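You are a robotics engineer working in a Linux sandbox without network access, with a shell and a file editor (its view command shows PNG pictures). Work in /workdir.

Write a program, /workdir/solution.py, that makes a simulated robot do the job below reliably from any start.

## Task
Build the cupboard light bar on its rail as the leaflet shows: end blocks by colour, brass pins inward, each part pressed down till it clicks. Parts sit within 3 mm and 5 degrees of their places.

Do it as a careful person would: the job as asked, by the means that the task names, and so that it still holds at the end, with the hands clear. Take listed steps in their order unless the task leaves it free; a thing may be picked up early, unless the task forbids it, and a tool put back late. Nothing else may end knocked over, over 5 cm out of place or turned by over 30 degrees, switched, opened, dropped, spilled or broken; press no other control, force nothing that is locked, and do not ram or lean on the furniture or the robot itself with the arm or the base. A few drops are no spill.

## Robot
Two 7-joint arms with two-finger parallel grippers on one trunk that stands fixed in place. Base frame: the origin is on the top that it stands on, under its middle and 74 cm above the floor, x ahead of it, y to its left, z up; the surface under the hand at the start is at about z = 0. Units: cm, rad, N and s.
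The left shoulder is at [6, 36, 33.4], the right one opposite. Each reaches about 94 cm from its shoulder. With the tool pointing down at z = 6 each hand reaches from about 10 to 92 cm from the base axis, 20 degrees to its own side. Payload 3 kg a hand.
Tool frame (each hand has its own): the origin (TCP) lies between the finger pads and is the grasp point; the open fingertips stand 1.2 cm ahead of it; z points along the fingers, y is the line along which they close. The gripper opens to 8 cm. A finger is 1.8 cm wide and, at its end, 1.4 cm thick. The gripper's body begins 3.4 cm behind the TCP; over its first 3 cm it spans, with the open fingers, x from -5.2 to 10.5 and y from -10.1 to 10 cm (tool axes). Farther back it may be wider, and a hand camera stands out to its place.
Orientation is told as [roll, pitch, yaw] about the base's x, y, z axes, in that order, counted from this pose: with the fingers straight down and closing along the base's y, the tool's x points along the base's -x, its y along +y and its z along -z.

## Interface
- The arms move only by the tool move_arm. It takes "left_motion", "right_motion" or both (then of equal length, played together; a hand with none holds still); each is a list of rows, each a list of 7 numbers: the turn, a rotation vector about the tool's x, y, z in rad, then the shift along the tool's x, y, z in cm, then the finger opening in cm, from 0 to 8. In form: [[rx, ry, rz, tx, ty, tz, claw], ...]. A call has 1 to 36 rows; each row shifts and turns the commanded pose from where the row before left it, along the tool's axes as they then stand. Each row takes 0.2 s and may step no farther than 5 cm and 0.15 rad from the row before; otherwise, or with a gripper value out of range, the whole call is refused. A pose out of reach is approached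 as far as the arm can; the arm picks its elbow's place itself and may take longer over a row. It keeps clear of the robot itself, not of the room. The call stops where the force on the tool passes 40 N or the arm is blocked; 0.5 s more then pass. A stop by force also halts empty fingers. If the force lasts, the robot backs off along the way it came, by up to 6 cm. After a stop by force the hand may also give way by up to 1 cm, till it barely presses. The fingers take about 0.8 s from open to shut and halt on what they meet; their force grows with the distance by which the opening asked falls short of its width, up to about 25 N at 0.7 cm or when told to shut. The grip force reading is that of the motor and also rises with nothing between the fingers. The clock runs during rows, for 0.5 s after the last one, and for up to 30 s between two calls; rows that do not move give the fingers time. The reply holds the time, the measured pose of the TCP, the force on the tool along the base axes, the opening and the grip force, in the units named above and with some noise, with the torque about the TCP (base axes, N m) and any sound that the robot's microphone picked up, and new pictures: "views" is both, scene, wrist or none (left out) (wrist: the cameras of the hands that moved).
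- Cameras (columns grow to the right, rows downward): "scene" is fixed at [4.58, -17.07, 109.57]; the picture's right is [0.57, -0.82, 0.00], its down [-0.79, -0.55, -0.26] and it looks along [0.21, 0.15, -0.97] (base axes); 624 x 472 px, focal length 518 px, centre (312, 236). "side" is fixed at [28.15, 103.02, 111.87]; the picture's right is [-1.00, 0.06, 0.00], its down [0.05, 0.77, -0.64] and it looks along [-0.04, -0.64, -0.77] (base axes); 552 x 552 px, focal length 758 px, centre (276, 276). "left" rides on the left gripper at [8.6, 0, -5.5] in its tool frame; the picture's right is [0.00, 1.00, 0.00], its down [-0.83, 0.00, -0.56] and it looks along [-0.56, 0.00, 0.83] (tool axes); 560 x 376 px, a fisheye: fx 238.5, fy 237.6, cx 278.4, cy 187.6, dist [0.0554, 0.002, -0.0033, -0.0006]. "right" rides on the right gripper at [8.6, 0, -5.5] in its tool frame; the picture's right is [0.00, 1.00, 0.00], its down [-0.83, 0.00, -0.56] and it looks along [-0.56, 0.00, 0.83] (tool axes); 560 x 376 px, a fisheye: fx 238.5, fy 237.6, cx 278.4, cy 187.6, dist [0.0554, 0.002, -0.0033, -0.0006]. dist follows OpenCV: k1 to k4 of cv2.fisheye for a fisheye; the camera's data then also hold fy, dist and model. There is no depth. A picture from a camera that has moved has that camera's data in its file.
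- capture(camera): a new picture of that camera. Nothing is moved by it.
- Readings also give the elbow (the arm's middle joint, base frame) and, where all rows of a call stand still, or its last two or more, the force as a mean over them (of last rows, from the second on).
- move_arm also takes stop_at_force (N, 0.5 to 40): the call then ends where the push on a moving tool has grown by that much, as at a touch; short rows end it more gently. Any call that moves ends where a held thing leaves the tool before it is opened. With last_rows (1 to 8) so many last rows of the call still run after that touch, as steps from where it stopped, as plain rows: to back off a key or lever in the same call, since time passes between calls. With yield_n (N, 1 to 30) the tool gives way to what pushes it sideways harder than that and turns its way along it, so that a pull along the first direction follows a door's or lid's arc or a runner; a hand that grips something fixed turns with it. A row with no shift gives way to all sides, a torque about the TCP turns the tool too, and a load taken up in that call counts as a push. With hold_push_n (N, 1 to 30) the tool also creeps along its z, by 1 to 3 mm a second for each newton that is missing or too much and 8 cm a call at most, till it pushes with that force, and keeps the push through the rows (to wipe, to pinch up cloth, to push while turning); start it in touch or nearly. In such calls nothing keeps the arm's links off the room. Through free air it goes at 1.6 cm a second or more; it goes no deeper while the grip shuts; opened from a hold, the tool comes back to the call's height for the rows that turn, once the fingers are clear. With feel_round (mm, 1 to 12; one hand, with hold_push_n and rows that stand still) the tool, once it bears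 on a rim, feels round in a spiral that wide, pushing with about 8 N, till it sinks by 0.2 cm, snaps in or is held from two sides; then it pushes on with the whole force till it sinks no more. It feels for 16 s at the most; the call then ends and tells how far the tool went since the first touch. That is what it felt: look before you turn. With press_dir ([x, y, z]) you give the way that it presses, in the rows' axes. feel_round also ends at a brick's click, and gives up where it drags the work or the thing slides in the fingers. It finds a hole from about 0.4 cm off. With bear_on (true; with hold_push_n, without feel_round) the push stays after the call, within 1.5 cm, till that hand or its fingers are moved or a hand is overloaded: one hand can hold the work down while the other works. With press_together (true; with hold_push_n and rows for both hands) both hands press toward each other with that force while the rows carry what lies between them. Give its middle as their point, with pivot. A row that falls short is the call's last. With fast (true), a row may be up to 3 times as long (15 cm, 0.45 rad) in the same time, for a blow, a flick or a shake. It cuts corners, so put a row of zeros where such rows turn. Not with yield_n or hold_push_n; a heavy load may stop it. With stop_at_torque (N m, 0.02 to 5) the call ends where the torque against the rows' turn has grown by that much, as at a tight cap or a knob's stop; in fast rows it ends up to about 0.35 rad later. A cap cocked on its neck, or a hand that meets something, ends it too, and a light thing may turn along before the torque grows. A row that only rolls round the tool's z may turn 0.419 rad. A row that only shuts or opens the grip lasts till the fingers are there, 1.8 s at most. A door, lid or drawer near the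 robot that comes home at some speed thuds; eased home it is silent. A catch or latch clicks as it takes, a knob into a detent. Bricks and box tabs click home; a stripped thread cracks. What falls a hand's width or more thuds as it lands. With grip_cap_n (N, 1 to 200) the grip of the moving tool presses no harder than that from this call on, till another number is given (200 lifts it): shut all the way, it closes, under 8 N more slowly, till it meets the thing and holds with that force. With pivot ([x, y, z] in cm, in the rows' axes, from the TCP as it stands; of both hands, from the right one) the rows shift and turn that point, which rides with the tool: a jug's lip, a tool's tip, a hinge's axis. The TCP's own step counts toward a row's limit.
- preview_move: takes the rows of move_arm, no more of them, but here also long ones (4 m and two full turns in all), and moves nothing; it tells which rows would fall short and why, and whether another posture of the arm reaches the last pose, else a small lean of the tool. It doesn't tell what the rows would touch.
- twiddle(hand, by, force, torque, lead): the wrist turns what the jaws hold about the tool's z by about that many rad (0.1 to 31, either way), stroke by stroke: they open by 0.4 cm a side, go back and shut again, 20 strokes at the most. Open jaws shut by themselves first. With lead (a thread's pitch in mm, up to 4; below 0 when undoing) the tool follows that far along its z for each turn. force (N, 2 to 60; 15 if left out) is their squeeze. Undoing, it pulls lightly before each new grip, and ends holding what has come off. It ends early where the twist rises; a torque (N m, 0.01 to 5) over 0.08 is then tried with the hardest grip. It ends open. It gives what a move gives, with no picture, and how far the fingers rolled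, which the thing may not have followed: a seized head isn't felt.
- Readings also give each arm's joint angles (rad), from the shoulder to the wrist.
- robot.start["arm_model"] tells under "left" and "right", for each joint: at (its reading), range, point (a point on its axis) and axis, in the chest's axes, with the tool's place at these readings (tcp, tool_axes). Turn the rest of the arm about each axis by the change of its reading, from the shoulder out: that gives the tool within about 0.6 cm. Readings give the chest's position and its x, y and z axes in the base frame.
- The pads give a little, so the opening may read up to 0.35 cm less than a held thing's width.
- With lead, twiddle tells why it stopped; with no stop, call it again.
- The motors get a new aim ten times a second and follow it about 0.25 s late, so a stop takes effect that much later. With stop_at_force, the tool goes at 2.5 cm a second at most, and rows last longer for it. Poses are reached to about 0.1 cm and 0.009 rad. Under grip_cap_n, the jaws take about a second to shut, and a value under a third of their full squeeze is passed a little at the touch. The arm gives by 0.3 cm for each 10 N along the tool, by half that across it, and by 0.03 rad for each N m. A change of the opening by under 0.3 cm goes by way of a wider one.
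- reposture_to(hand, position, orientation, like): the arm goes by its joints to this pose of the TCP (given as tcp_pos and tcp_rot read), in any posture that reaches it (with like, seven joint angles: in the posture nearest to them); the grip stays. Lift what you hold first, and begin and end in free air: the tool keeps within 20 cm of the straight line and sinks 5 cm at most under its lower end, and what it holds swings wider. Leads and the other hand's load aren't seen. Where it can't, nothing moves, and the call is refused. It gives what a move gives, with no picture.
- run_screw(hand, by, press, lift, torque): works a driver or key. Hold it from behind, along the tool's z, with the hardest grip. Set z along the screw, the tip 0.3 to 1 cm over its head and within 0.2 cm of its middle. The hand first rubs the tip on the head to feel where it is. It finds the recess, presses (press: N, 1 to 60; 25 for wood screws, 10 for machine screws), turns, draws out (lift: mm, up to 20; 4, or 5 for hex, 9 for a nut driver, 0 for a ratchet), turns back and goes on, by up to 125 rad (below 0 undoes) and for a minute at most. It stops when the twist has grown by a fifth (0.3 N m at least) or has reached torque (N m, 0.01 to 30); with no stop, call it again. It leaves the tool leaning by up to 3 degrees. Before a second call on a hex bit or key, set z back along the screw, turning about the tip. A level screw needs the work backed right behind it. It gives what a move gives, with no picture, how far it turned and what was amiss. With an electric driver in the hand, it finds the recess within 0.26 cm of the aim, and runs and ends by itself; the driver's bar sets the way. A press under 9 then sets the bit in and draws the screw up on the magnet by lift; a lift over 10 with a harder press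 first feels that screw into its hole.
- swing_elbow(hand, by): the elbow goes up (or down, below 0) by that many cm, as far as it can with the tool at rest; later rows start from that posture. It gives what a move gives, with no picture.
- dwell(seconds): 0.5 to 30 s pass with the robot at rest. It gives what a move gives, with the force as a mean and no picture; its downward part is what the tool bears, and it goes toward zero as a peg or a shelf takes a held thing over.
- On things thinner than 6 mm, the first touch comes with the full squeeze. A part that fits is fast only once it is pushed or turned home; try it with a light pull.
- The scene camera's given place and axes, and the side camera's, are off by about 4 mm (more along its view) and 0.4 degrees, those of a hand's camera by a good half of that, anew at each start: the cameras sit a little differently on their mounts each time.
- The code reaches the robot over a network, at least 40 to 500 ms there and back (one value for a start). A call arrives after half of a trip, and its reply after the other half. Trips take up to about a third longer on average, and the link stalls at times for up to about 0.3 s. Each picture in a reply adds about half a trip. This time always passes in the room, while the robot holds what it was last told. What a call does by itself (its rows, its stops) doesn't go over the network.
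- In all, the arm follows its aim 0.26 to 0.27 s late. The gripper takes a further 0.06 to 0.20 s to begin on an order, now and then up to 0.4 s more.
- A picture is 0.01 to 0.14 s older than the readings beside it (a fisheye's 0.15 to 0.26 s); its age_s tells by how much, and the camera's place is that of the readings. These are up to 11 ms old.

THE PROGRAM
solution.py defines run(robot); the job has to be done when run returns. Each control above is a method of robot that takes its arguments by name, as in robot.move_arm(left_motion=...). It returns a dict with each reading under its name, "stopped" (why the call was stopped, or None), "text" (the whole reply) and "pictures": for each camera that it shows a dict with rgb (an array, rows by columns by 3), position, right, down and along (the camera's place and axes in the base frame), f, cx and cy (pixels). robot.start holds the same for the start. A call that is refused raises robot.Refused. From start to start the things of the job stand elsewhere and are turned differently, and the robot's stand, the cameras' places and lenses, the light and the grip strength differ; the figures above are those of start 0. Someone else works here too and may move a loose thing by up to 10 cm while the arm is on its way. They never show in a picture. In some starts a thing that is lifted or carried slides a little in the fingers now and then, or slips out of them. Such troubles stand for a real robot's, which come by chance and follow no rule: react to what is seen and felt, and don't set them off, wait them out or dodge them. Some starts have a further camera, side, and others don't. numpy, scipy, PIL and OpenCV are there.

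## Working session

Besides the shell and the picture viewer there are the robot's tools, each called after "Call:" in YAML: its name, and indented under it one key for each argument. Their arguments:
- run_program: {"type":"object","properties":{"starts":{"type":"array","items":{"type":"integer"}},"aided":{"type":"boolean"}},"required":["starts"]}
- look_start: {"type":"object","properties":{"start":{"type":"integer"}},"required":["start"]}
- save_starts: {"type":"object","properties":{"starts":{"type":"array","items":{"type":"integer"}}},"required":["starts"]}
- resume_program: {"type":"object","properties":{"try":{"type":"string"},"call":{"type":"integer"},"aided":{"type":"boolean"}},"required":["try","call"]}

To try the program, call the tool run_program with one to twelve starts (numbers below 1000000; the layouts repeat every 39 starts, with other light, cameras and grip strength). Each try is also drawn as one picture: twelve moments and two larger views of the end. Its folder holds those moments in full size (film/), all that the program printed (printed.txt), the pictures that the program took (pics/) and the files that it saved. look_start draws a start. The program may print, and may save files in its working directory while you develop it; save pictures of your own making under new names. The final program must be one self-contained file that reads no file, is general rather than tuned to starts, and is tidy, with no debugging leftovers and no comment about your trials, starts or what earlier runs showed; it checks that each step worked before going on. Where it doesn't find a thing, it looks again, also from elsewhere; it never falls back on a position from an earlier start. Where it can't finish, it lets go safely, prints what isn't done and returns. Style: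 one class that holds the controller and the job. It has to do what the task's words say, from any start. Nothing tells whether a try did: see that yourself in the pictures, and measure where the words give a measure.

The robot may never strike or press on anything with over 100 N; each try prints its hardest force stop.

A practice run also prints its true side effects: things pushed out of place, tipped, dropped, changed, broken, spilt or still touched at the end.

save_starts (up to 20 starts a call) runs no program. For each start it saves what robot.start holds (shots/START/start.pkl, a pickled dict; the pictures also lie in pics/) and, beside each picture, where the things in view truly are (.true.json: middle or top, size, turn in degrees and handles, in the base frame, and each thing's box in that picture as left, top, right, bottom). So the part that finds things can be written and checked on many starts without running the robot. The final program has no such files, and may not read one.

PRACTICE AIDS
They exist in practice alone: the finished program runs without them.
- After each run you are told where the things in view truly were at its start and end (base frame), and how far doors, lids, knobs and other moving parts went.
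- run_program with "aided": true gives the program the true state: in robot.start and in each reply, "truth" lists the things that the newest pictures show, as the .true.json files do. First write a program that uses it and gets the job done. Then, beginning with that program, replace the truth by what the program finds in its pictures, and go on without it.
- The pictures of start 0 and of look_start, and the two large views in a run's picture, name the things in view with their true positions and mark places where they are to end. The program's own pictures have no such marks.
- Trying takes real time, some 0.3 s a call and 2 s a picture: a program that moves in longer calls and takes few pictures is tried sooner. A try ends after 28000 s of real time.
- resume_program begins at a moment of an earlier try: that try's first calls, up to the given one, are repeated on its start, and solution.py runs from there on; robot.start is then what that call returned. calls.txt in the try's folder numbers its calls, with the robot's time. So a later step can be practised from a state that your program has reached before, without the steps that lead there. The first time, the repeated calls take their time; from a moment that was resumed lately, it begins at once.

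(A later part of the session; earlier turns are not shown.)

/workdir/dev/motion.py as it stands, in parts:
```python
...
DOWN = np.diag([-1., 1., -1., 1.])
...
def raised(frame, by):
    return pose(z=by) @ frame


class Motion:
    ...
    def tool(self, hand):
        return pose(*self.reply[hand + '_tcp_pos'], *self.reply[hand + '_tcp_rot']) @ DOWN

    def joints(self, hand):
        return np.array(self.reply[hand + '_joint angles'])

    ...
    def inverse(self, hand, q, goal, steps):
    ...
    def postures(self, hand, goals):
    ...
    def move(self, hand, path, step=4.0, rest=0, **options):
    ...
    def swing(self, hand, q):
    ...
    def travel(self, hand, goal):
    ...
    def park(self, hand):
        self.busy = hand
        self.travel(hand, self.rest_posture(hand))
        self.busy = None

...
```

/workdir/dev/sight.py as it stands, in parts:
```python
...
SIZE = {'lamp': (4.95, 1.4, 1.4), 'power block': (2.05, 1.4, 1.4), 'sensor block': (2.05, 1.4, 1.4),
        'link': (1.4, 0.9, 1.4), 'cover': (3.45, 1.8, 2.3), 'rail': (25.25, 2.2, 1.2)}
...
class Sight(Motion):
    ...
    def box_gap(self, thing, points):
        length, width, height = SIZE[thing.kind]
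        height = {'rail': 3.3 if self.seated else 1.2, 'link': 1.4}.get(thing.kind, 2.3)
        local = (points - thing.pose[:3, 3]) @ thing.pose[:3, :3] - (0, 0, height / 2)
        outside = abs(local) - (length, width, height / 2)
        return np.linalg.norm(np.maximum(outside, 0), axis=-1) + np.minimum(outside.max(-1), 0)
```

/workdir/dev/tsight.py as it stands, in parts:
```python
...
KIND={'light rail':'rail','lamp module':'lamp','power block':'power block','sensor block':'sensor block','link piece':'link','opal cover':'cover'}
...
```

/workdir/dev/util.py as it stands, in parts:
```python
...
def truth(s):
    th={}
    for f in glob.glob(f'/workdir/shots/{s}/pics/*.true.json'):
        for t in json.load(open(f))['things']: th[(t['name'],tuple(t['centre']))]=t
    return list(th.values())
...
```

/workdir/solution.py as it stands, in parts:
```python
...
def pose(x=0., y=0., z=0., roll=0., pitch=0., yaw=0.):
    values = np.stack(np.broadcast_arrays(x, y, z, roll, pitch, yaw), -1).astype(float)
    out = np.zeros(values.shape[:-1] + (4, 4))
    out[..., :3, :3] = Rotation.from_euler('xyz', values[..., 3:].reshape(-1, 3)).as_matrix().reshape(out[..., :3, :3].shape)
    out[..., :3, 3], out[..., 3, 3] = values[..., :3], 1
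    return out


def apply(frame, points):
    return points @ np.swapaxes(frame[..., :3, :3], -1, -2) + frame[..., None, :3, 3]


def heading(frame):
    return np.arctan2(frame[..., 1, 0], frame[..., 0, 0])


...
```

View /workdir/dev/a.png

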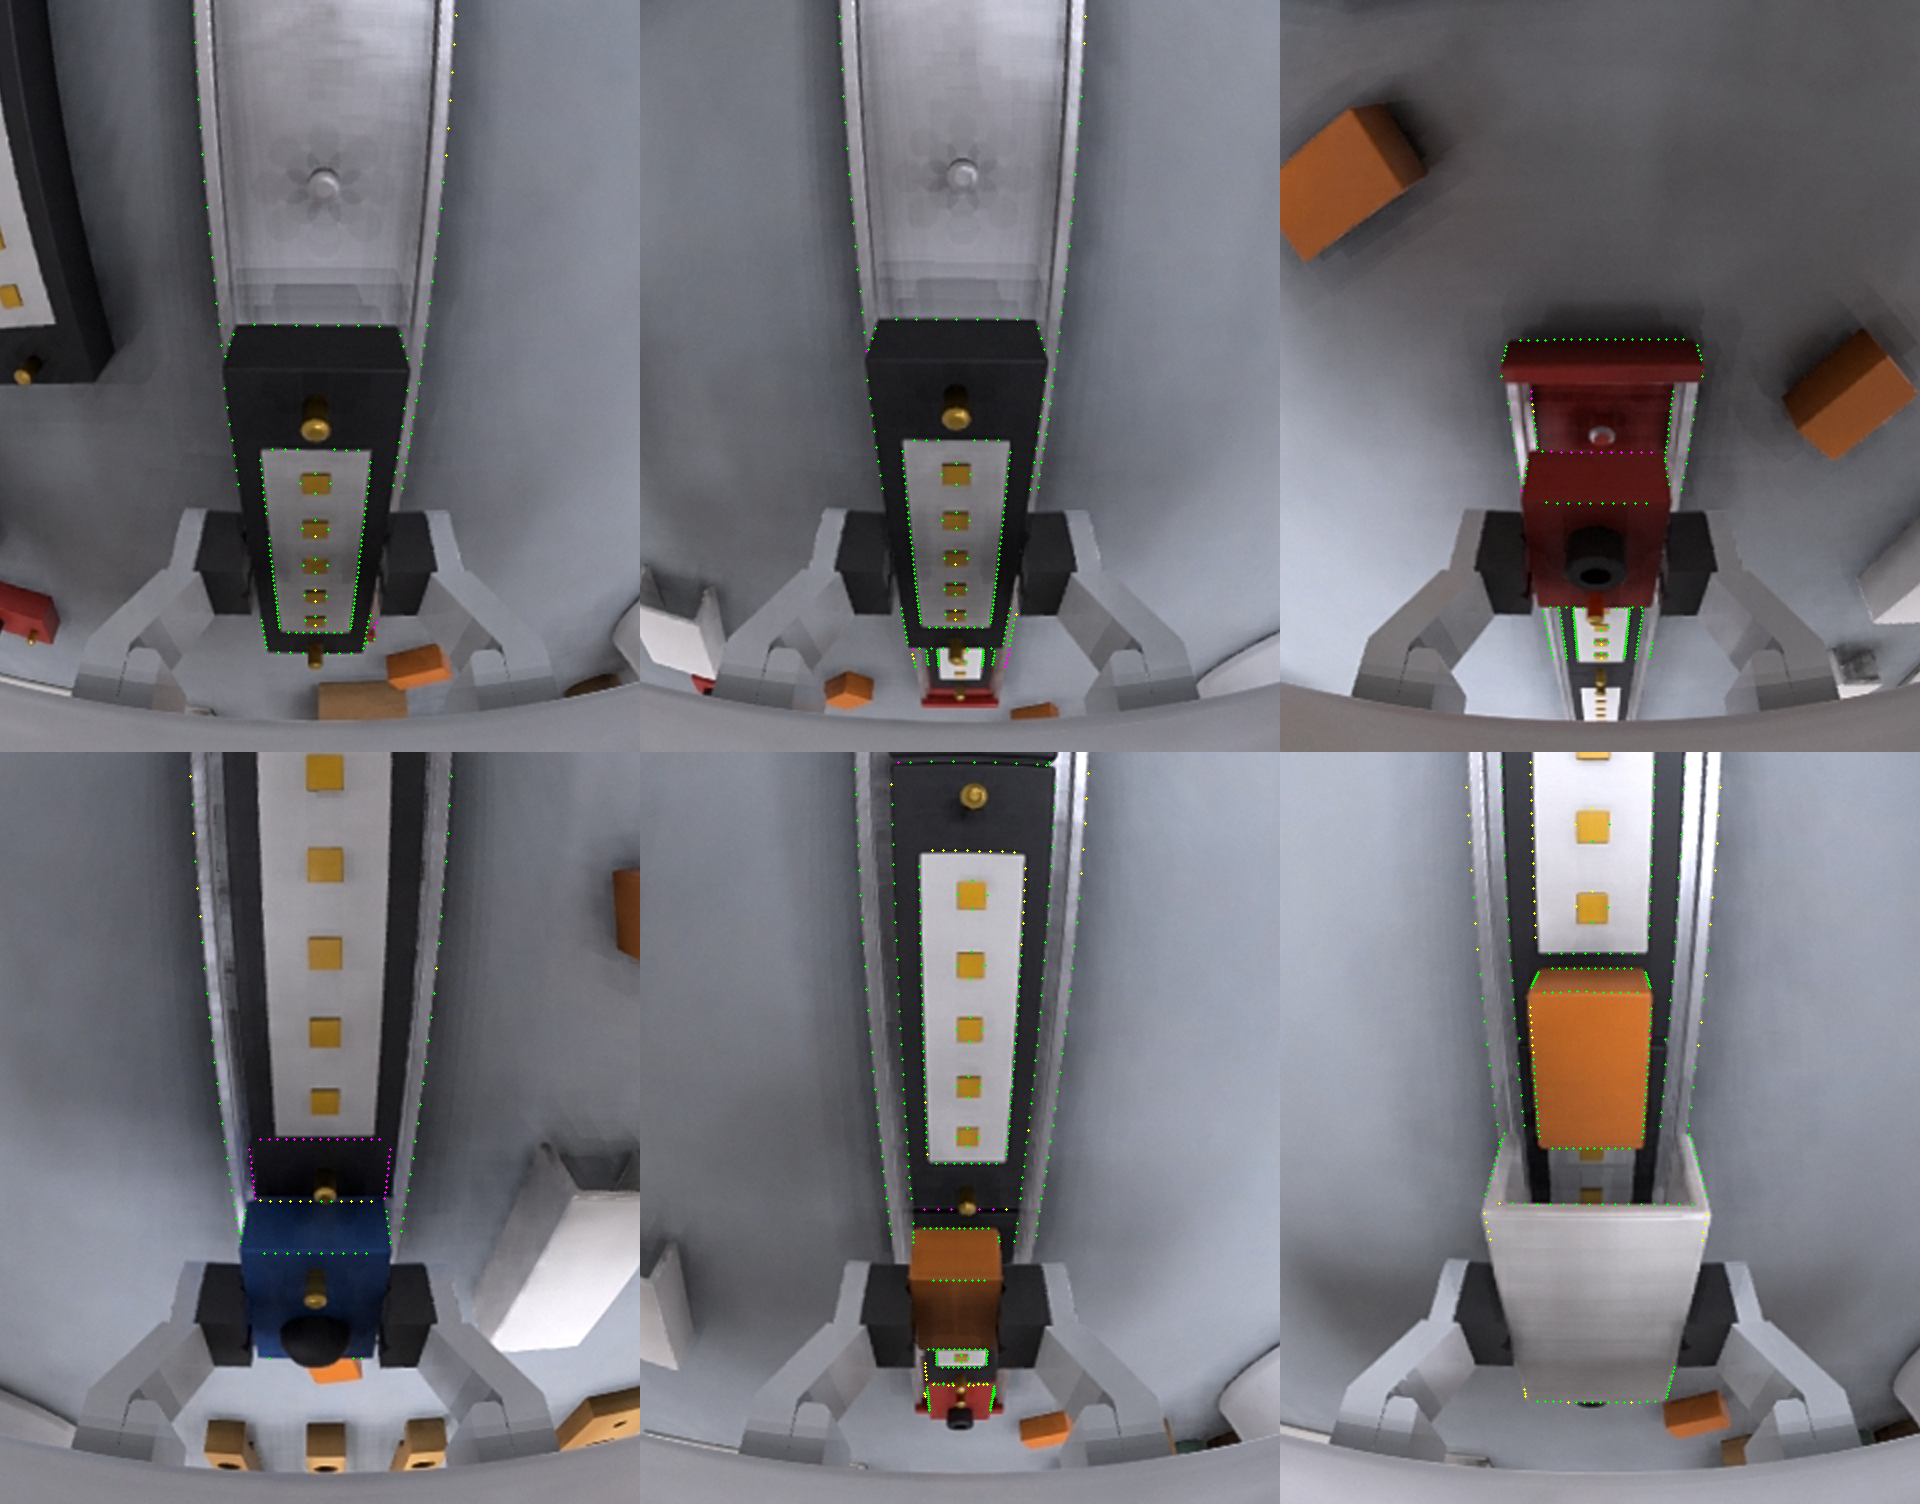

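```bash
cd /workdir/dev; cat > gaps.py <<'E'
from tsight import *
def th(t): return SimpleNamespace(kind=KIND[t['name']],pose=pose(*t['centre'][:2],yaw=np.radians(t['yaw'])))
def rim(t):
    l,w,_=SIZE[t.kind]; s=np.linspace(-1,1,40)
    return apply(t.pose,np.vstack([np.c_[s*l,s*0+w*k,s*0+.5] for k in(1,-1)]+[np.c_[s*0+l*k,s*w,s*0+.5] for k in(1,-1)]))
m=SimpleNamespace(seated=[])
for n in range(39):
    T=[th(t) for t in util.truth(n)]; R=[t for t in T if t.kind=='rail'][0]; P=[t for t in T if t is not R]
    g=sorted(Sight.box_gap(m,R,rim(p)).min() for p in P)
    pp=sorted(Sight.box_gap(m,a,rim(b)).min() for i,a in enumerate(P) for b in P[:i])
    L=np.array([(np.linalg.inv(R.pose)@p.pose)[:2,3] for p in P]); W=np.array([p.pose[:2,3] for p in P])
    print(n,len(P),R.pose[:2,3],round(np.degrees(heading(R.pose))),'rail gap',np.round(g[:2],1),'part gap',np.round(pp[:2],1),'x',W[:,0].min(),W[:,0].max(),'y',W[:,1].min(),W[:,1].max())
E
python gaps.py; cd ..; grep -h -m3 'stopped in row' runs/005_start4/printed.txt | cut -c100-600; grep -h -i -m4 -A2 'preview\|would' runs/006_start23/printed.txt runs/007_start0/printed.txt runs/006_start0/printed.txt| cut -c1-500 | head -30; grep -n preview runs/00[67]*/solution.py | head
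```

```text
0 15 [29.6  8.5] -91 rail gap [2.4 2.8] part gap [2.9 4. ] x 13.4 56.5 y -22.9 43.9
1 15 [29.1  1. ] -90 rail gap [1.9 3.2] part gap [2.  2.4] x 17.3 58.7 y -24.2 37.7
2 15 [29.9  6.3] -90 rail gap [1.9 3.1] part gap [1.6 1.9] x 10.5 58.1 y -24.5 36.1
3 15 [28.2  6.3] -91 rail gap [2.1 3.2] part gap [2.  2.2] x 17.9 56.2 y -25.1 38.7
4 15 [28.4  8.5] -91 rail gap [2.4 2.6] part gap [2.1 2.5] x 19.0 49.8 y -24.5 38.2
5 15 [28.5  5.5] -90 rail gap [1.8 3.4] part gap [2.9 2.9] x 11.3 56.1 y -24.6 40.4
6 15 [27.7 53.8] -90 rail gap [2.4 3.1] part gap [2.9 3. ] x 8.2 52.8 y 25.1 84.7
7 15 [28.5  5.5] -90 rail gap [2.  2.2] part gap [2.3 2.3] x 9.7 46.2 y -25.6 43.9
8 15 [28.5  5.5] -90 rail gap [3.8 3.9] part gap [2.4 2.6] x 8.6 55.5 y -23.9 40.1
9 15 [29.1 45.5] -88 rail gap [2.1 2.3] part gap [1.7 2.6] x 14.6 56.0 y 14.4 78.1
10 15 [28.8 19.4] -88 rail gap [3.9 4.1] part gap [2.4 2.7] x 11.8 55.5 y -14.3 44.6
11 15 [30.2  7.9] -92 rail gap [2.6 2.8] part gap [1.9 1.9] x 16.6 55.3 y -23.3 43.8
12 15 [27.6 11.8] 89 rail gap [2.5 3.2] part gap [2.3 3. ] x 11.5 46.4 y -21.3 38.3
13 15 [29.9  9.3] -91 rail gap [2.9 3.3] part gap [2.4 2.4] x 9.4 46.9 y -26.1 37.4
14 15 [29.3 18.5] -89 rail gap [3.2 3.3] part gap [1.5 2. ] x 16.6 51.5 y -12.0 47.5
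15 15 [28.5 15.5] -90 rail gap [1.6 1.8] part gap [2.2 2.4] x 19.9 52.3 y -13.1 48.0
16 15 [20.5  5. ] 88 rail gap [2.8 5. ] part gap [2.9 3.1] x 17.4 59.8 y -24.7 40.7
17 15 [28.5  5.5] -90 rail gap [2.2 3.6] part gap [1.6 1.8] x 16.1 54.5 y -28.0 40.6
18 15 [29.3  7.7] -89 rail gap [2.  2.1] part gap [1.8 2.7] x 13.6 55.7 y -24.6 41.1
19 15 [28.3 10.1] -90 rail gap [1.6 2.2] part gap [2.4 2.6] x 18.1 52.1 y -19.4 46.9
20 15 [30.6  7.1] -90 rail gap [1.7 2.3] part gap [2.7 3. ] x 13.5 55.2 y -28.5 40.9
21 15 [28.5  5.5] -90 rail gap [2.3 2.4] part gap [1.8 2. ] x 14.2 52.2 y -25.6 39.9
22 15 [28.5  5.5] -90 rail gap [1.6 2. ] part gap [2.3 4.3] x 16.7 55.5 y -25.0 38.9
23 15 [19.6 20.1] -90 rail gap [1.8 2.1] part gap [2.4 2.7] x 7.5 46.4 y -15.1 53.3
24 15 [28.5  5.5] -90 rail gap [1.7 2.5] part gap [1.7 2.4] x 16.9 54.5 y -26.3 43.6
25 15 [28.5  5.5] -90 rail gap [1.4 2.7] part gap [1.8 2.6] x 14.6 56.5 y -25.5 43.9
26 15 [24.2 11.1] -90 rail gap [1.9 2.9] part gap [2.4 2.4] x 10.6 48.7 y -17.9 47.1
27 15 [28.5 10.5] -90 rail gap [2.4 2.9] part gap [2.9 3.7] x 9.2 60.4 y -21.2 46.9
28 15 [28.8 17.4] -91 rail gap [2.3 2.6] part gap [1.8 2.5] x 20.3 57.5 y -18.5 48.4
29 15 [28.5  5.5] -90 rail gap [1.7 2.5] part gap [2.8 3.4] x 16.4 61.1 y -23.1 41.8
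30 15 [28.5 15.5] -90 rail gap [2.2 2.7] part gap [2.7 3.3] x 11.8 53.4 y -16.1 52.2
31 15 [28.   5.9] -89 rail gap [2.5 2.7] part gap [3.2 3.2] x 16.8 56.8 y -24.9 42.7
32 15 [25.8 -1.7] 81 rail gap [1.9 2.9] part gap [2.4 2.5] x 27.6 55.4 y -24.5 37.9
33 15 [28.5  5.5] -90 rail gap [1.8 2.7] part gap [1.9 2.8] x 14.6 59.6 y -26.3 39.7
34 15 [28.5  5.5] -90 rail gap [2.  4.3] part gap [1.8 3.3] x 10.9 51.7 y -25.9 37.8
35 15 [30.3 46.8] -92 rail gap [3.3 3.9] part gap [2.1 2.2] x 14.1 58.4 y 14.3 76.3
36 15 [28.6  4.9] -91 rail gap [2.  3.1] part gap [1.9 3.1] x 13.1 48.4 y -25.7 41.0
37 15 [28.5 45.5] -90 rail gap [2.5 2.9] part gap [1.7 1.9] x 16.7 52.6 y 14.9 81.2
38 15 [31.   7.8] -90 rail gap [1.7 3.2] part gap [1.7 1.8] x 17.8 56.9 y -24.3 43.3
72 34.3 stopped in row 8 (right hand): the force on the tool changed by as much as was asked; the commanded pose now lies on the row's line, as far along as the tool got ['head pan, tilt: [0.08, 1.129]', "stopped in row 8 (right hand): the force on the tool changed by as much as was asked; the commanded pose now lies on the row's line, as far along as the tool got"]
2.72 34.1 stopped in row 8 (right hand): the force on the tool changed by as much as was asked; the commanded pose now lies on the row's line, as far along as the tool got ['head pan, tilt: [0.08, 1.129]', "stopped in row 8 (right hand): the force on the tool changed by as much as was asked; the commanded pose now lies on the row's line, as far along as the tool got"]
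.72 34.2 stopped in row 9 (right hand): the force on the tool changed by as much as was asked; the commanded pose now lies on the row's line, as far along as the tool got ['head pan, tilt: [0.08, 1.129]', "stopped in row 9 (right hand): the force on the tool changed by as much as was asked; the commanded pose now lies on the row's line, as far along as the tool got"]
{'stopped': None, 'text': "right hand would fall short: row 2 (row 2: the arm would meet the robot's body; short by 14.4 cm and 0.0 rad; no clear posture reaches the last pose from here)", 'right hand would fall short': "row 2 (row 2: the arm would meet the robot's body; short by 14.4 cm and 0.0 rad; no clear posture reaches the last pose from here)", 'truth': [{'name': 'light rail', 'centre': [29.6, 8.5, 0.6], 'size': [50.5, 4.4, 1.2], 'yaw': -91.0, 'tilt': 0, 'foot_top_z': [0.0, 1.2]}, {'name'
mast 0 0 right hand would fall short: row 3 (row 3: the arm would meet the robot's body; short by 14.3 cm and 0.0 rad; no clear posture reaches the last pose from here)
mast 0 6 right hand would fall short: row 3 (row 3: the arm would meet the robot's body; short by 7.0 cm and 0.0 rad; no clear posture reaches the last pose from here)
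mast 0 -6 right hand would fall short: row 3 (row 3: the arm would meet the robot's body; short by 6.5 cm and 0.0 rad; no clear posture reaches the last pose from here)
base 0 right hand would fall short: row 3 (row 3: the arm would meet the robot's body; short by 21.1 cm and 0.0 rad; no clear posture reaches the last pose from here)
baseside 0 right hand would fall short: row 3, 4 (row 3: the arm would meet the robot's body; short by 0.8 cm and 0.0 rad; no clear posture reaches the last pose from here)
runs/006_start0/solution.py:90:        r=robot.preview_move(right_motion=[[float(x) for x in r] for r in rows]); return r
runs/006_start23/solution.py:90:        r=robot.preview_move(right_motion=[[float(x) for x in r] for r in rows]); return r
```

```bash
cd /workdir; cat > dev/h_fine.py <<'E'


def run(robot):
    np.set_printoptions(suppress=True, precision=3, linewidth=150)
    m = Motion(robot); m.wall = 100; h = 'right'
    m.move('left', [raised(m.aim['left'], 15)]); m.move(h, [raised(m.aim[h], 12)])
    m.park('left')
    def err(g):
        t = m.tool(h); return np.r_[t[:3, 3] - g[:3, 3], Rotation.from_matrix(t[:3, :3] @ g[:3, :3].T).as_rotvec() * 10]
    for (x, y, yaw) in ((29, -10, 1.57), (29, 12, -1.57)):
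        g = pose(x, y, 36, yaw=yaw) @ DOWN
        q, good = m.postures(h, g[None]); m.travel(h, q[0]); print('arrive', err(g))
        g = raised(g, -28); m.move(h, [g]); print('down', err(g))
        for k in range(14):
            g = raised(g, -0.1); m.move(h, [g]); print('step', err(g), m.joints(h))
        for k in range(5):
            g = raised(g, 1); m.move(h, [g]); e1 = err(g); g = raised(g, -1); m.move(h, [g], step=0.1); print('updown', e1, err(g))
        for k in range(4):
            g = raised(g, 1); m.move(h, [g]); g = raised(g, -1); m.move(h, [g], step=0.3); print('loop', err(g))
            for j in range(5):
                e = err(g); m.move(h, [pose(*-e[:3] * (1, 1, 0)) @ m.aim[h]]); print('   corr', err(g), 'aim', m.aim[h][:2, 3] - g[:2, 3])
            m.move(h, [raised(m.aim[h], -0.4)], step=0.1); print('   desc', err(raised(g, -0.4)))
        for k in range(4):
            g = pose(0.1, 0.05, 0.3) @ g
            qq = m.inverse(h, m.joints(h)[None], g, 5)[0][0]; t0 = m.reply['time']; ok = m.swing(h, qq); print('repost', ok, err(g), m.reply['time'] - t0)
            m.aim[h] = g; g = raised(g, -0.3); m.move(h, [g], step=0.1); print('   desc', err(g))
            g = raised(g, -0.3); m.move(h, [g], step=0.1); print('   desc', err(g)); g = raised(g, 0.3)
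        m.move(h, [raised(g, 28)])
E
cat dev/motion.py dev/h_fine.py > solution.py
```

```text
(no output)
```

Call:
run_program:
  starts: [4]
  aided: true

```text
start 4: the program ran to its end; ended at 169 s after 145 calls; force stops 0; side effects: none; picture: runs/010_start4/film.png
truly, at the start (base frame, cm): light rail middle [28.4, 8.5, 0.6], turned -91.0 degrees; lamp module middle [19.0, 18.5, 1.1], turned 123.0 degrees; lamp module middle [35.1, 15.6, 1.1], turned -89.0 degrees; lamp module middle [38.5, 1.2, 1.1], turned -154.0 degrees; lamp module middle [19.7, -4.7, 1.1], turned 119.0 degrees; power block middle [43.3, 34.2, 1.1], turned 165.0 degrees; sensor block middle [37.2, -24.5, 1.1], turned -129.0 degrees; link piece middle [49.8, 28.4, 0.7], turned 121.0 degrees; link piece middle [23.9, 38.2, 0.7], turned -154.0 degrees; link piece middle [35.9, -5.4, 0.7], turned -164.0 degrees; link piece middle [28.4, -20.7, 0.7], turned 103.0 degrees; link piece middle [35.2, 32.7, 0.7], turned -130.0 degrees; opal cover middle [42.2, 25.2, 1.2], turned -107.0 degrees; opal cover middle [41.2, 11.2, 1.2], turned -116.0 degrees; opal cover middle [44.0, -14.0, 1.2], turned 51.0 degrees; opal cover middle [35.4, -15.4, 1.2], turned -96.0 degrees
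truly, at the end (base frame, cm): light rail middle [28.4, 8.5, 0.6], turned -91.0 degrees; lamp module middle [19.0, 18.5, 1.1], turned 123.0 degrees; lamp module middle [35.1, 15.6, 1.1], turned -89.0 degrees; lamp module middle [38.5, 1.2, 1.1], turned -154.0 degrees; lamp module middle [19.7, -4.7, 1.1], turned 119.0 degrees; power block middle [43.3, 34.2, 1.1], turned 165.0 degrees; sensor block middle [37.2, -24.5, 1.1], turned -129.0 degrees; link piece middle [49.8, 28.4, 0.7], turned 121.0 degrees; link piece middle [23.9, 38.2, 0.7], turned -154.0 degrees; link piece middle [35.9, -5.4, 0.7], turned -164.0 degrees; link piece middle [28.4, -20.7, 0.7], turned 103.0 degrees; link piece middle [35.2, 32.7, 0.7], turned -130.0 degrees; opal cover middle [42.2, 25.2, 1.2], turned -107.0 degrees; opal cover middle [41.2, 11.2, 1.2], turned -116.0 degrees; opal cover middle [44.0, -14.0, 1.2], turned 51.0 degrees; opal cover middle [35.4, -15.4, 1.2], turned -96.0 degrees
02 -0.02 -0.01] [ 0.18  0.08  0.17 -0.02 -0.02 -0.01]
updown [ 0.14  0.1   0.1  -0.02 -0.02 -0.01] [ 0.07  0.13  0.08 -0.02 -0.02 -0.01]
updown [ 0.07  0.04 -0.   -0.02 -0.02 -0.01] [ 0.08  0.06  0.13 -0.02 -0.02 -0.01]
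loop [ 0.2   0.08  0.18  0.02 -0.04  0.01]
   corr [-0.07 -0.04  0.17  0.02 -0.04 -0.01] aim [-0.2  -0.08]
   corr [-0.1  -0.02  0.18  0.02 -0.04  0.01] aim [-0.13 -0.04]
   corr [ 0.   -0.01  0.17  0.02 -0.04  0.01] aim [-0.03 -0.02]
   corr [ 0.   -0.01  0.18  0.02 -0.04  0.01] aim [-0.03 -0.01]
   corr [ 0.03  0.02  0.14  0.02 -0.04  0.01] aim [-0.03 -0.  ]
   desc [ 0.04  0.12  0.1   0.02 -0.04  0.01]
loop [ 0.08  0.09  0.09  0.02 -0.04  0.01]
   corr [ 0.01 -0.03  0.22  0.02 -0.04  0.01] aim [-0.08 -0.09]
   corr [ 0.   -0.04  0.07  0.02 -0.04  0.01] aim [-0.09 -0.06]
   corr [-0.03  0.09  0.09  0.02 -0.04  0.01] aim [-0.09 -0.02]
   corr [-0.01  0.    0.18  0.02 -0.04  0.01] aim [-0.06 -0.11]
   corr [-0.01  0.    0.17  0.02 -0.04  0.01] aim [-0.05 -0.11]
   desc [ 0.03 -0.01  0.13  0.02 -0.04  0.01]
loop [ 0.11  0.07  0.12  0.02 -0.04  0.01]
   corr [ 0.01 -0.05  0.1   0.02 -0.04  0.01] aim [-0.11 -0.07]
   corr [ 0.02 -0.04  0.1   0.02 -0.04  0.01] aim [-0.12 -0.02]
   corr [-0.01  0.05  0.11  0.02 -0.04  0.01] aim [-0.14  0.02]
   corr [-0.01  0.04  0.11  0.02 -0.04  0.01] aim [-0.13 -0.03]
   corr [ 0.01 -0.05  0.18  0.02 -0.04  0.01] aim [-0.12 -0.07]
   desc [ 0.03 -0.01  0.12  0.02 -0.04  0.01]
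loop [ 0.22  0.05  0.05  0.02 -0.04  0.01]
   corr [-0.15  0.01  0.17  0.02 -0.04  0.01] aim [-0.22 -0.05]
   corr [ 0.08  0.05  0.06  0.02 -0.04  0.01] aim [-0.07 -0.06]
   corr [-0.02 -0.03  0.06  0.02 -0.04  0.01] aim [-0.15 -0.11]
   corr [ 0.   -0.04  0.09  0.02 -0.04  0.01] aim [-0.13 -0.08]
   corr [-0.08  0.03  0.07  0.   -0.04 -0.01] aim [-0.13 -0.04]
   desc [-0.08  0.    0.05  0.02 -0.04  0.01]
repost True [-0.01 -0.03 -0.04  0.02 -0.04  0.01] 0.8000000000000114
   desc [ 0.01 -0.01  0.03  0.02 -0.04  0.01]
   desc [ 0.14  0.02  0.05  0.02 -0.04  0.01]
repost True [-0.04 -0.02 -0.01  0.   -0.04 -0.01] 0.9000000000000057
   desc [-0.03  0.01 -0.04  0.02 -0.04  0.01]
   desc [-0.01  0.04  0.01  0.02 -0.04  0.01]
repost True [-0.01 -0.04  0.03  0.02 -0.05  0.01] 0.9000000000000057
   desc [-0.03  0.07  0.01  0.02 -0.04  0.01]
   desc [-0.03 -0.03 -0.04  0.02 -0.04  0.01]
repost True [-0.01 -0.   -0.03  0.02 -0.05 -0.01] 0.9000000000000057
   desc [-0.05 -0.    0.01  0.02 -0.04  0.01]
   desc [-0.01 -0.    0.03  0.02 -0.04  0.01]
```

```bash
cd /workdir; cat runs/010_start4/printed.txt | head -85
```

```text
arrive [-0.03  0.04 -0.04 -0.02 -0.    0.06]
down [ 0.    0.23  0.12 -0.   -0.02 -0.06]
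step [ 0.04  0.22  0.1   0.02 -0.02 -0.06] [ 0.813  0.054  0.033  2.878 -0.01   0.208 -0.707]
step [ 0.05  0.11  0.1   0.02 -0.02 -0.06] [ 0.812  0.058  0.033  2.878 -0.01   0.202 -0.709]
step [ 0.04  0.11  0.09  0.02 -0.02 -0.06] [ 0.812  0.061  0.033  2.878 -0.012  0.199 -0.707]
step [ 0.05  0.12  0.07  0.02 -0.02 -0.06] [ 0.812  0.066  0.033  2.878 -0.012  0.194 -0.707]
step [ 0.05  0.11  0.08  0.02 -0.02 -0.06] [ 0.812  0.07   0.033  2.876 -0.014  0.19  -0.707]
step [ 0.07  0.11  0.09  0.02 -0.02 -0.06] [ 0.812  0.075  0.031  2.876 -0.014  0.187 -0.705]
step [-0.06  0.1   0.08  0.02 -0.02 -0.06] [ 0.813  0.079  0.033  2.878 -0.016  0.183 -0.703]
step [-0.06  0.02  0.07  0.02 -0.02 -0.06] [ 0.812  0.08   0.031  2.88  -0.016  0.178 -0.705]
step [ 0.05  0.    0.08  0.02 -0.02 -0.06] [ 0.81   0.087  0.031  2.876 -0.017  0.176 -0.707]
step [ 0.04  0.02  0.05  0.02 -0.02 -0.06] [ 0.81   0.091  0.03   2.876 -0.017  0.171 -0.705]
step [ 0.05  0.01  0.05  0.02 -0.02 -0.06] [ 0.812  0.096  0.03   2.875 -0.019  0.168 -0.705]
step [ 0.05  0.    0.07  0.02 -0.02 -0.06] [ 0.812  0.099  0.03   2.875 -0.021  0.164 -0.703]
step [ 0.06  0.01  0.04  0.02 -0.03 -0.06] [ 0.812  0.105  0.03   2.875 -0.021  0.161 -0.703]
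step [ 0.03 -0.01  0.06  0.02 -0.02 -0.06] [ 0.812  0.108  0.03   2.873 -0.023  0.157 -0.702]
updown [ 0.03 -0.03  0.06  0.02 -0.02 -0.06] [ 0.02 -0.01  0.07  0.02 -0.03 -0.06]
updown [ 0.01 -0.04 -0.    0.02 -0.02 -0.06] [ 0.04  0.05  0.13  0.02 -0.03 -0.06]
updown [-0.08 -0.01  0.04  0.02 -0.02 -0.06] [-0.03  0.04  0.18  0.02 -0.02 -0.06]
updown [-0.03  0.    0.17  0.02 -0.02 -0.06] [ 0.05  0.06  0.15  0.02 -0.03 -0.06]
updown [ 0.02  0.04  0.11  0.02 -0.02 -0.06] [ 0.01  0.05  0.14  0.02 -0.03 -0.06]
loop [ 0.04 -0.03  0.1   0.02 -0.03 -0.06]
   corr [-0.06  0.04  0.1   0.02 -0.02 -0.06] aim [-0.04  0.03]
   corr [-0.06  0.04  0.1   0.02 -0.02 -0.06] aim [ 0.02 -0.01]
   corr [ 0.05 -0.03  0.09  0.02 -0.02 -0.06] aim [ 0.08 -0.05]
   corr [-0.02  0.03  0.08  0.02 -0.03 -0.06] aim [ 0.03 -0.02]
   corr [ 0.    0.01  0.08  0.02 -0.02 -0.06] aim [ 0.05 -0.05]
   desc [ 0.05  0.    0.2   0.02 -0.02 -0.06]
loop [ 0.05  0.12  0.19  0.02 -0.02 -0.06]
   corr [-0.1  -0.05  0.11  0.02 -0.02 -0.06] aim [-0.05 -0.12]
   corr [ 0.04 -0.02  0.06  0.02 -0.02 -0.06] aim [ 0.05 -0.07]
   corr [ 0.02 -0.03  0.06  0.02 -0.02 -0.06] aim [ 0.01 -0.05]
   corr [-0.07 -0.05  0.14  0.02 -0.02 -0.06] aim [-0.01 -0.02]
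   corr [ 0.06  0.06  0.14  0.02 -0.02 -0.06] aim [0.06 0.03]
   desc [ 0.1   0.06  0.06  0.02 -0.02 -0.06]
loop [-0.06  0.01  0.08  0.02 -0.03 -0.06]
   corr [ 0.03  0.02  0.07  0.02 -0.02 -0.06] aim [ 0.06 -0.01]
   corr [-0.05  0.01  0.12  0.02 -0.02 -0.06] aim [ 0.03 -0.03]
   corr [ 0.06  0.01  0.12  0.02 -0.02 -0.06] aim [ 0.08 -0.04]
   corr [-0.03  0.    0.09  0.02 -0.02 -0.06] aim [ 0.02 -0.05]
   corr [-0.02  0.01  0.1   0.02 -0.02 -0.06] aim [ 0.05 -0.05]
   desc [-0.03  0.    0.16  0.02 -0.02 -0.06]
loop [-0.07  0.02  0.18  0.02 -0.02 -0.06]
   corr [ 0.05  0.    0.17  0.02 -0.02 -0.06] aim [ 0.07 -0.02]
   corr [ 0.04  0.    0.16  0.02 -0.02 -0.06] aim [ 0.02 -0.02]
   corr [-0.07 -0.03  0.17  0.02 -0.02 -0.06] aim [-0.02 -0.02]
   corr [ 0.08  0.04  0.21  0.02 -0.02 -0.06] aim [0.05 0.01]
   corr [ 0.01  0.04  0.08  0.02 -0.03 -0.06] aim [-0.03 -0.03]
   desc [-0.12  0.    0.12  0.02 -0.02 -0.06]
repost True [ 0.02 -0.03 -0.02  0.02 -0.02 -0.03] 1.0
   desc [ 0.02 -0.03  0.01  0.02 -0.02  0.02]
   desc [-0.01 -0.07  0.07  0.02 -0.02  0.02]
repost True [ 0.02 -0.03 -0.02  0.02 -0.02  0.02] 0.7999999999999972
   desc [ 0.02  0.01 -0.03  0.02 -0.02  0.02]
   desc [ 0.01  0.02  0.02  0.02 -0.02  0.02]
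repost True [ 0.01 -0.08 -0.    0.02 -0.02  0.02] 0.8999999999999915
   desc [-0.   -0.   -0.06  0.02 -0.02  0.02]
   desc [-0.02 -0.03  0.02  0.02 -0.02  0.02]
repost True [-0.02  0.03 -0.    0.02 -0.02  0.02] 0.7999999999999972
   desc [-0.   -0.11  0.01  0.02 -0.02  0.02]
   desc [ 0.02 -0.01 -0.01  0.02 -0.02  0.02]
arrive [ 0.   -0.01 -0.06 -0.03  0.04 -0.04]
down [ 0.3   0.1   0.3  -0.03 -0.02 -0.01]
step [ 0.2   0.05  0.31 -0.02 -0.04  0.01] [ 1.007  0.398  0.106  2.272 -0.098  0.475 -3.522]
step [ 0.2   0.08  0.16 -0.02 -0.02 -0.01] [ 1.007  0.405  0.106  2.272 -0.098  0.469 -3.522]
step [ 0.09  0.08  0.24 -0.02 -0.02 -0.01] [ 1.007  0.405  0.106  2.274 -0.098  0.468 -3.52 ]
step [ 0.08  0.04  0.23 -0.02 -0.02 -0.01] [ 1.007  0.407  0.106  2.272 -0.099  0.466 -3.519]
step [ 0.09  0.1   0.2  -0.02 -0.02 -0.01] [ 1.007  0.41   0.106  2.272 -0.099  0.464 -3.519]
step [ 0.22  0.08  0.15 -0.02 -0.02 -0.01] [ 1.007  0.415  0.106  2.269 -0.101  0.463 -3.519]
step [ 0.1   0.1   0.13 -0.02 -0.02 -0.01] [ 1.009  0.417  0.106  2.271 -0.103  0.459 -3.517]
step [ 0.1   0.09  0.11 -0.02 -0.02 -0.01] [ 1.007  0.421  0.105  2.271 -0.103  0.456 -3.515]
step [ 0.08  0.09  0.09 -0.02 -0.02 -0.01] [ 1.007  0.424  0.105  2.269 -0.105  0.454 -3.515]
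step [ 0.11  0.1   0.1  -0.02 -0.02 -0.01] [ 0.963  0.428  0.145  2.267 -0.145  0.454 -3.487]
step [ 0.11  0.1   0.09 -0.02 -0.02 -0.01] [ 0.963  0.431  0.145  2.267 -0.145  0.452 -3.487]
step [ 0.12  0.09  0.05 -0.02 -0.02 -0.01] [ 0.965  0.433  0.145  2.267 -0.145  0.45  -3.485]
step [ 0.12  0.1   0.09 -0.02 -0.02 -0.01] [ 0.965  0.436  0.145  2.265 -0.147  0.449 -3.485]
step [ 0.12  0.09  0.08 -0.02 -0.02 -0.01] [ 0.965  0.438  0.143  2.265 -0.148  0.447 -3.485]
updown [ 0.06  0.08  0.08 -0.02 -0.02 -0.01] [ 0.09  0.09  0.07 -0.02 -0.02 -0.01]
updown [ 0.04  0.11  0.04 -0.02 -0.02 -0.01] [ 0.1   0.02  0.1  -0.02 -0.02 -0.01]
updown [ 0.07 -0.02  0.06 -0.02 -0.02 -0.01] [ 0.18  0.08  0.17 -0.02 -0.02 -0.01]
updown [ 0.14  0.1   0.1  -0.02 -0.02 -0.01] [ 0.07  0.13  0.08 -0.02 -0.02 -0.01]
updown [ 0.07  0.04 -0.   -0.02 -0.02 -0.01] [ 0.08  0.06  0.13 -0.02 -0.02 -0.01]
loop [ 0.2   0.08  0.18  0.02 -0.04  0.01]
   corr [-0.07 -0.04  0.17  0.02 -0.04 -0.01] aim [-0.2  -0.08]
   corr [-0.1  -0.02  0.18  0.02 -0.04  0.01] aim [-0.13 -0.04]
```

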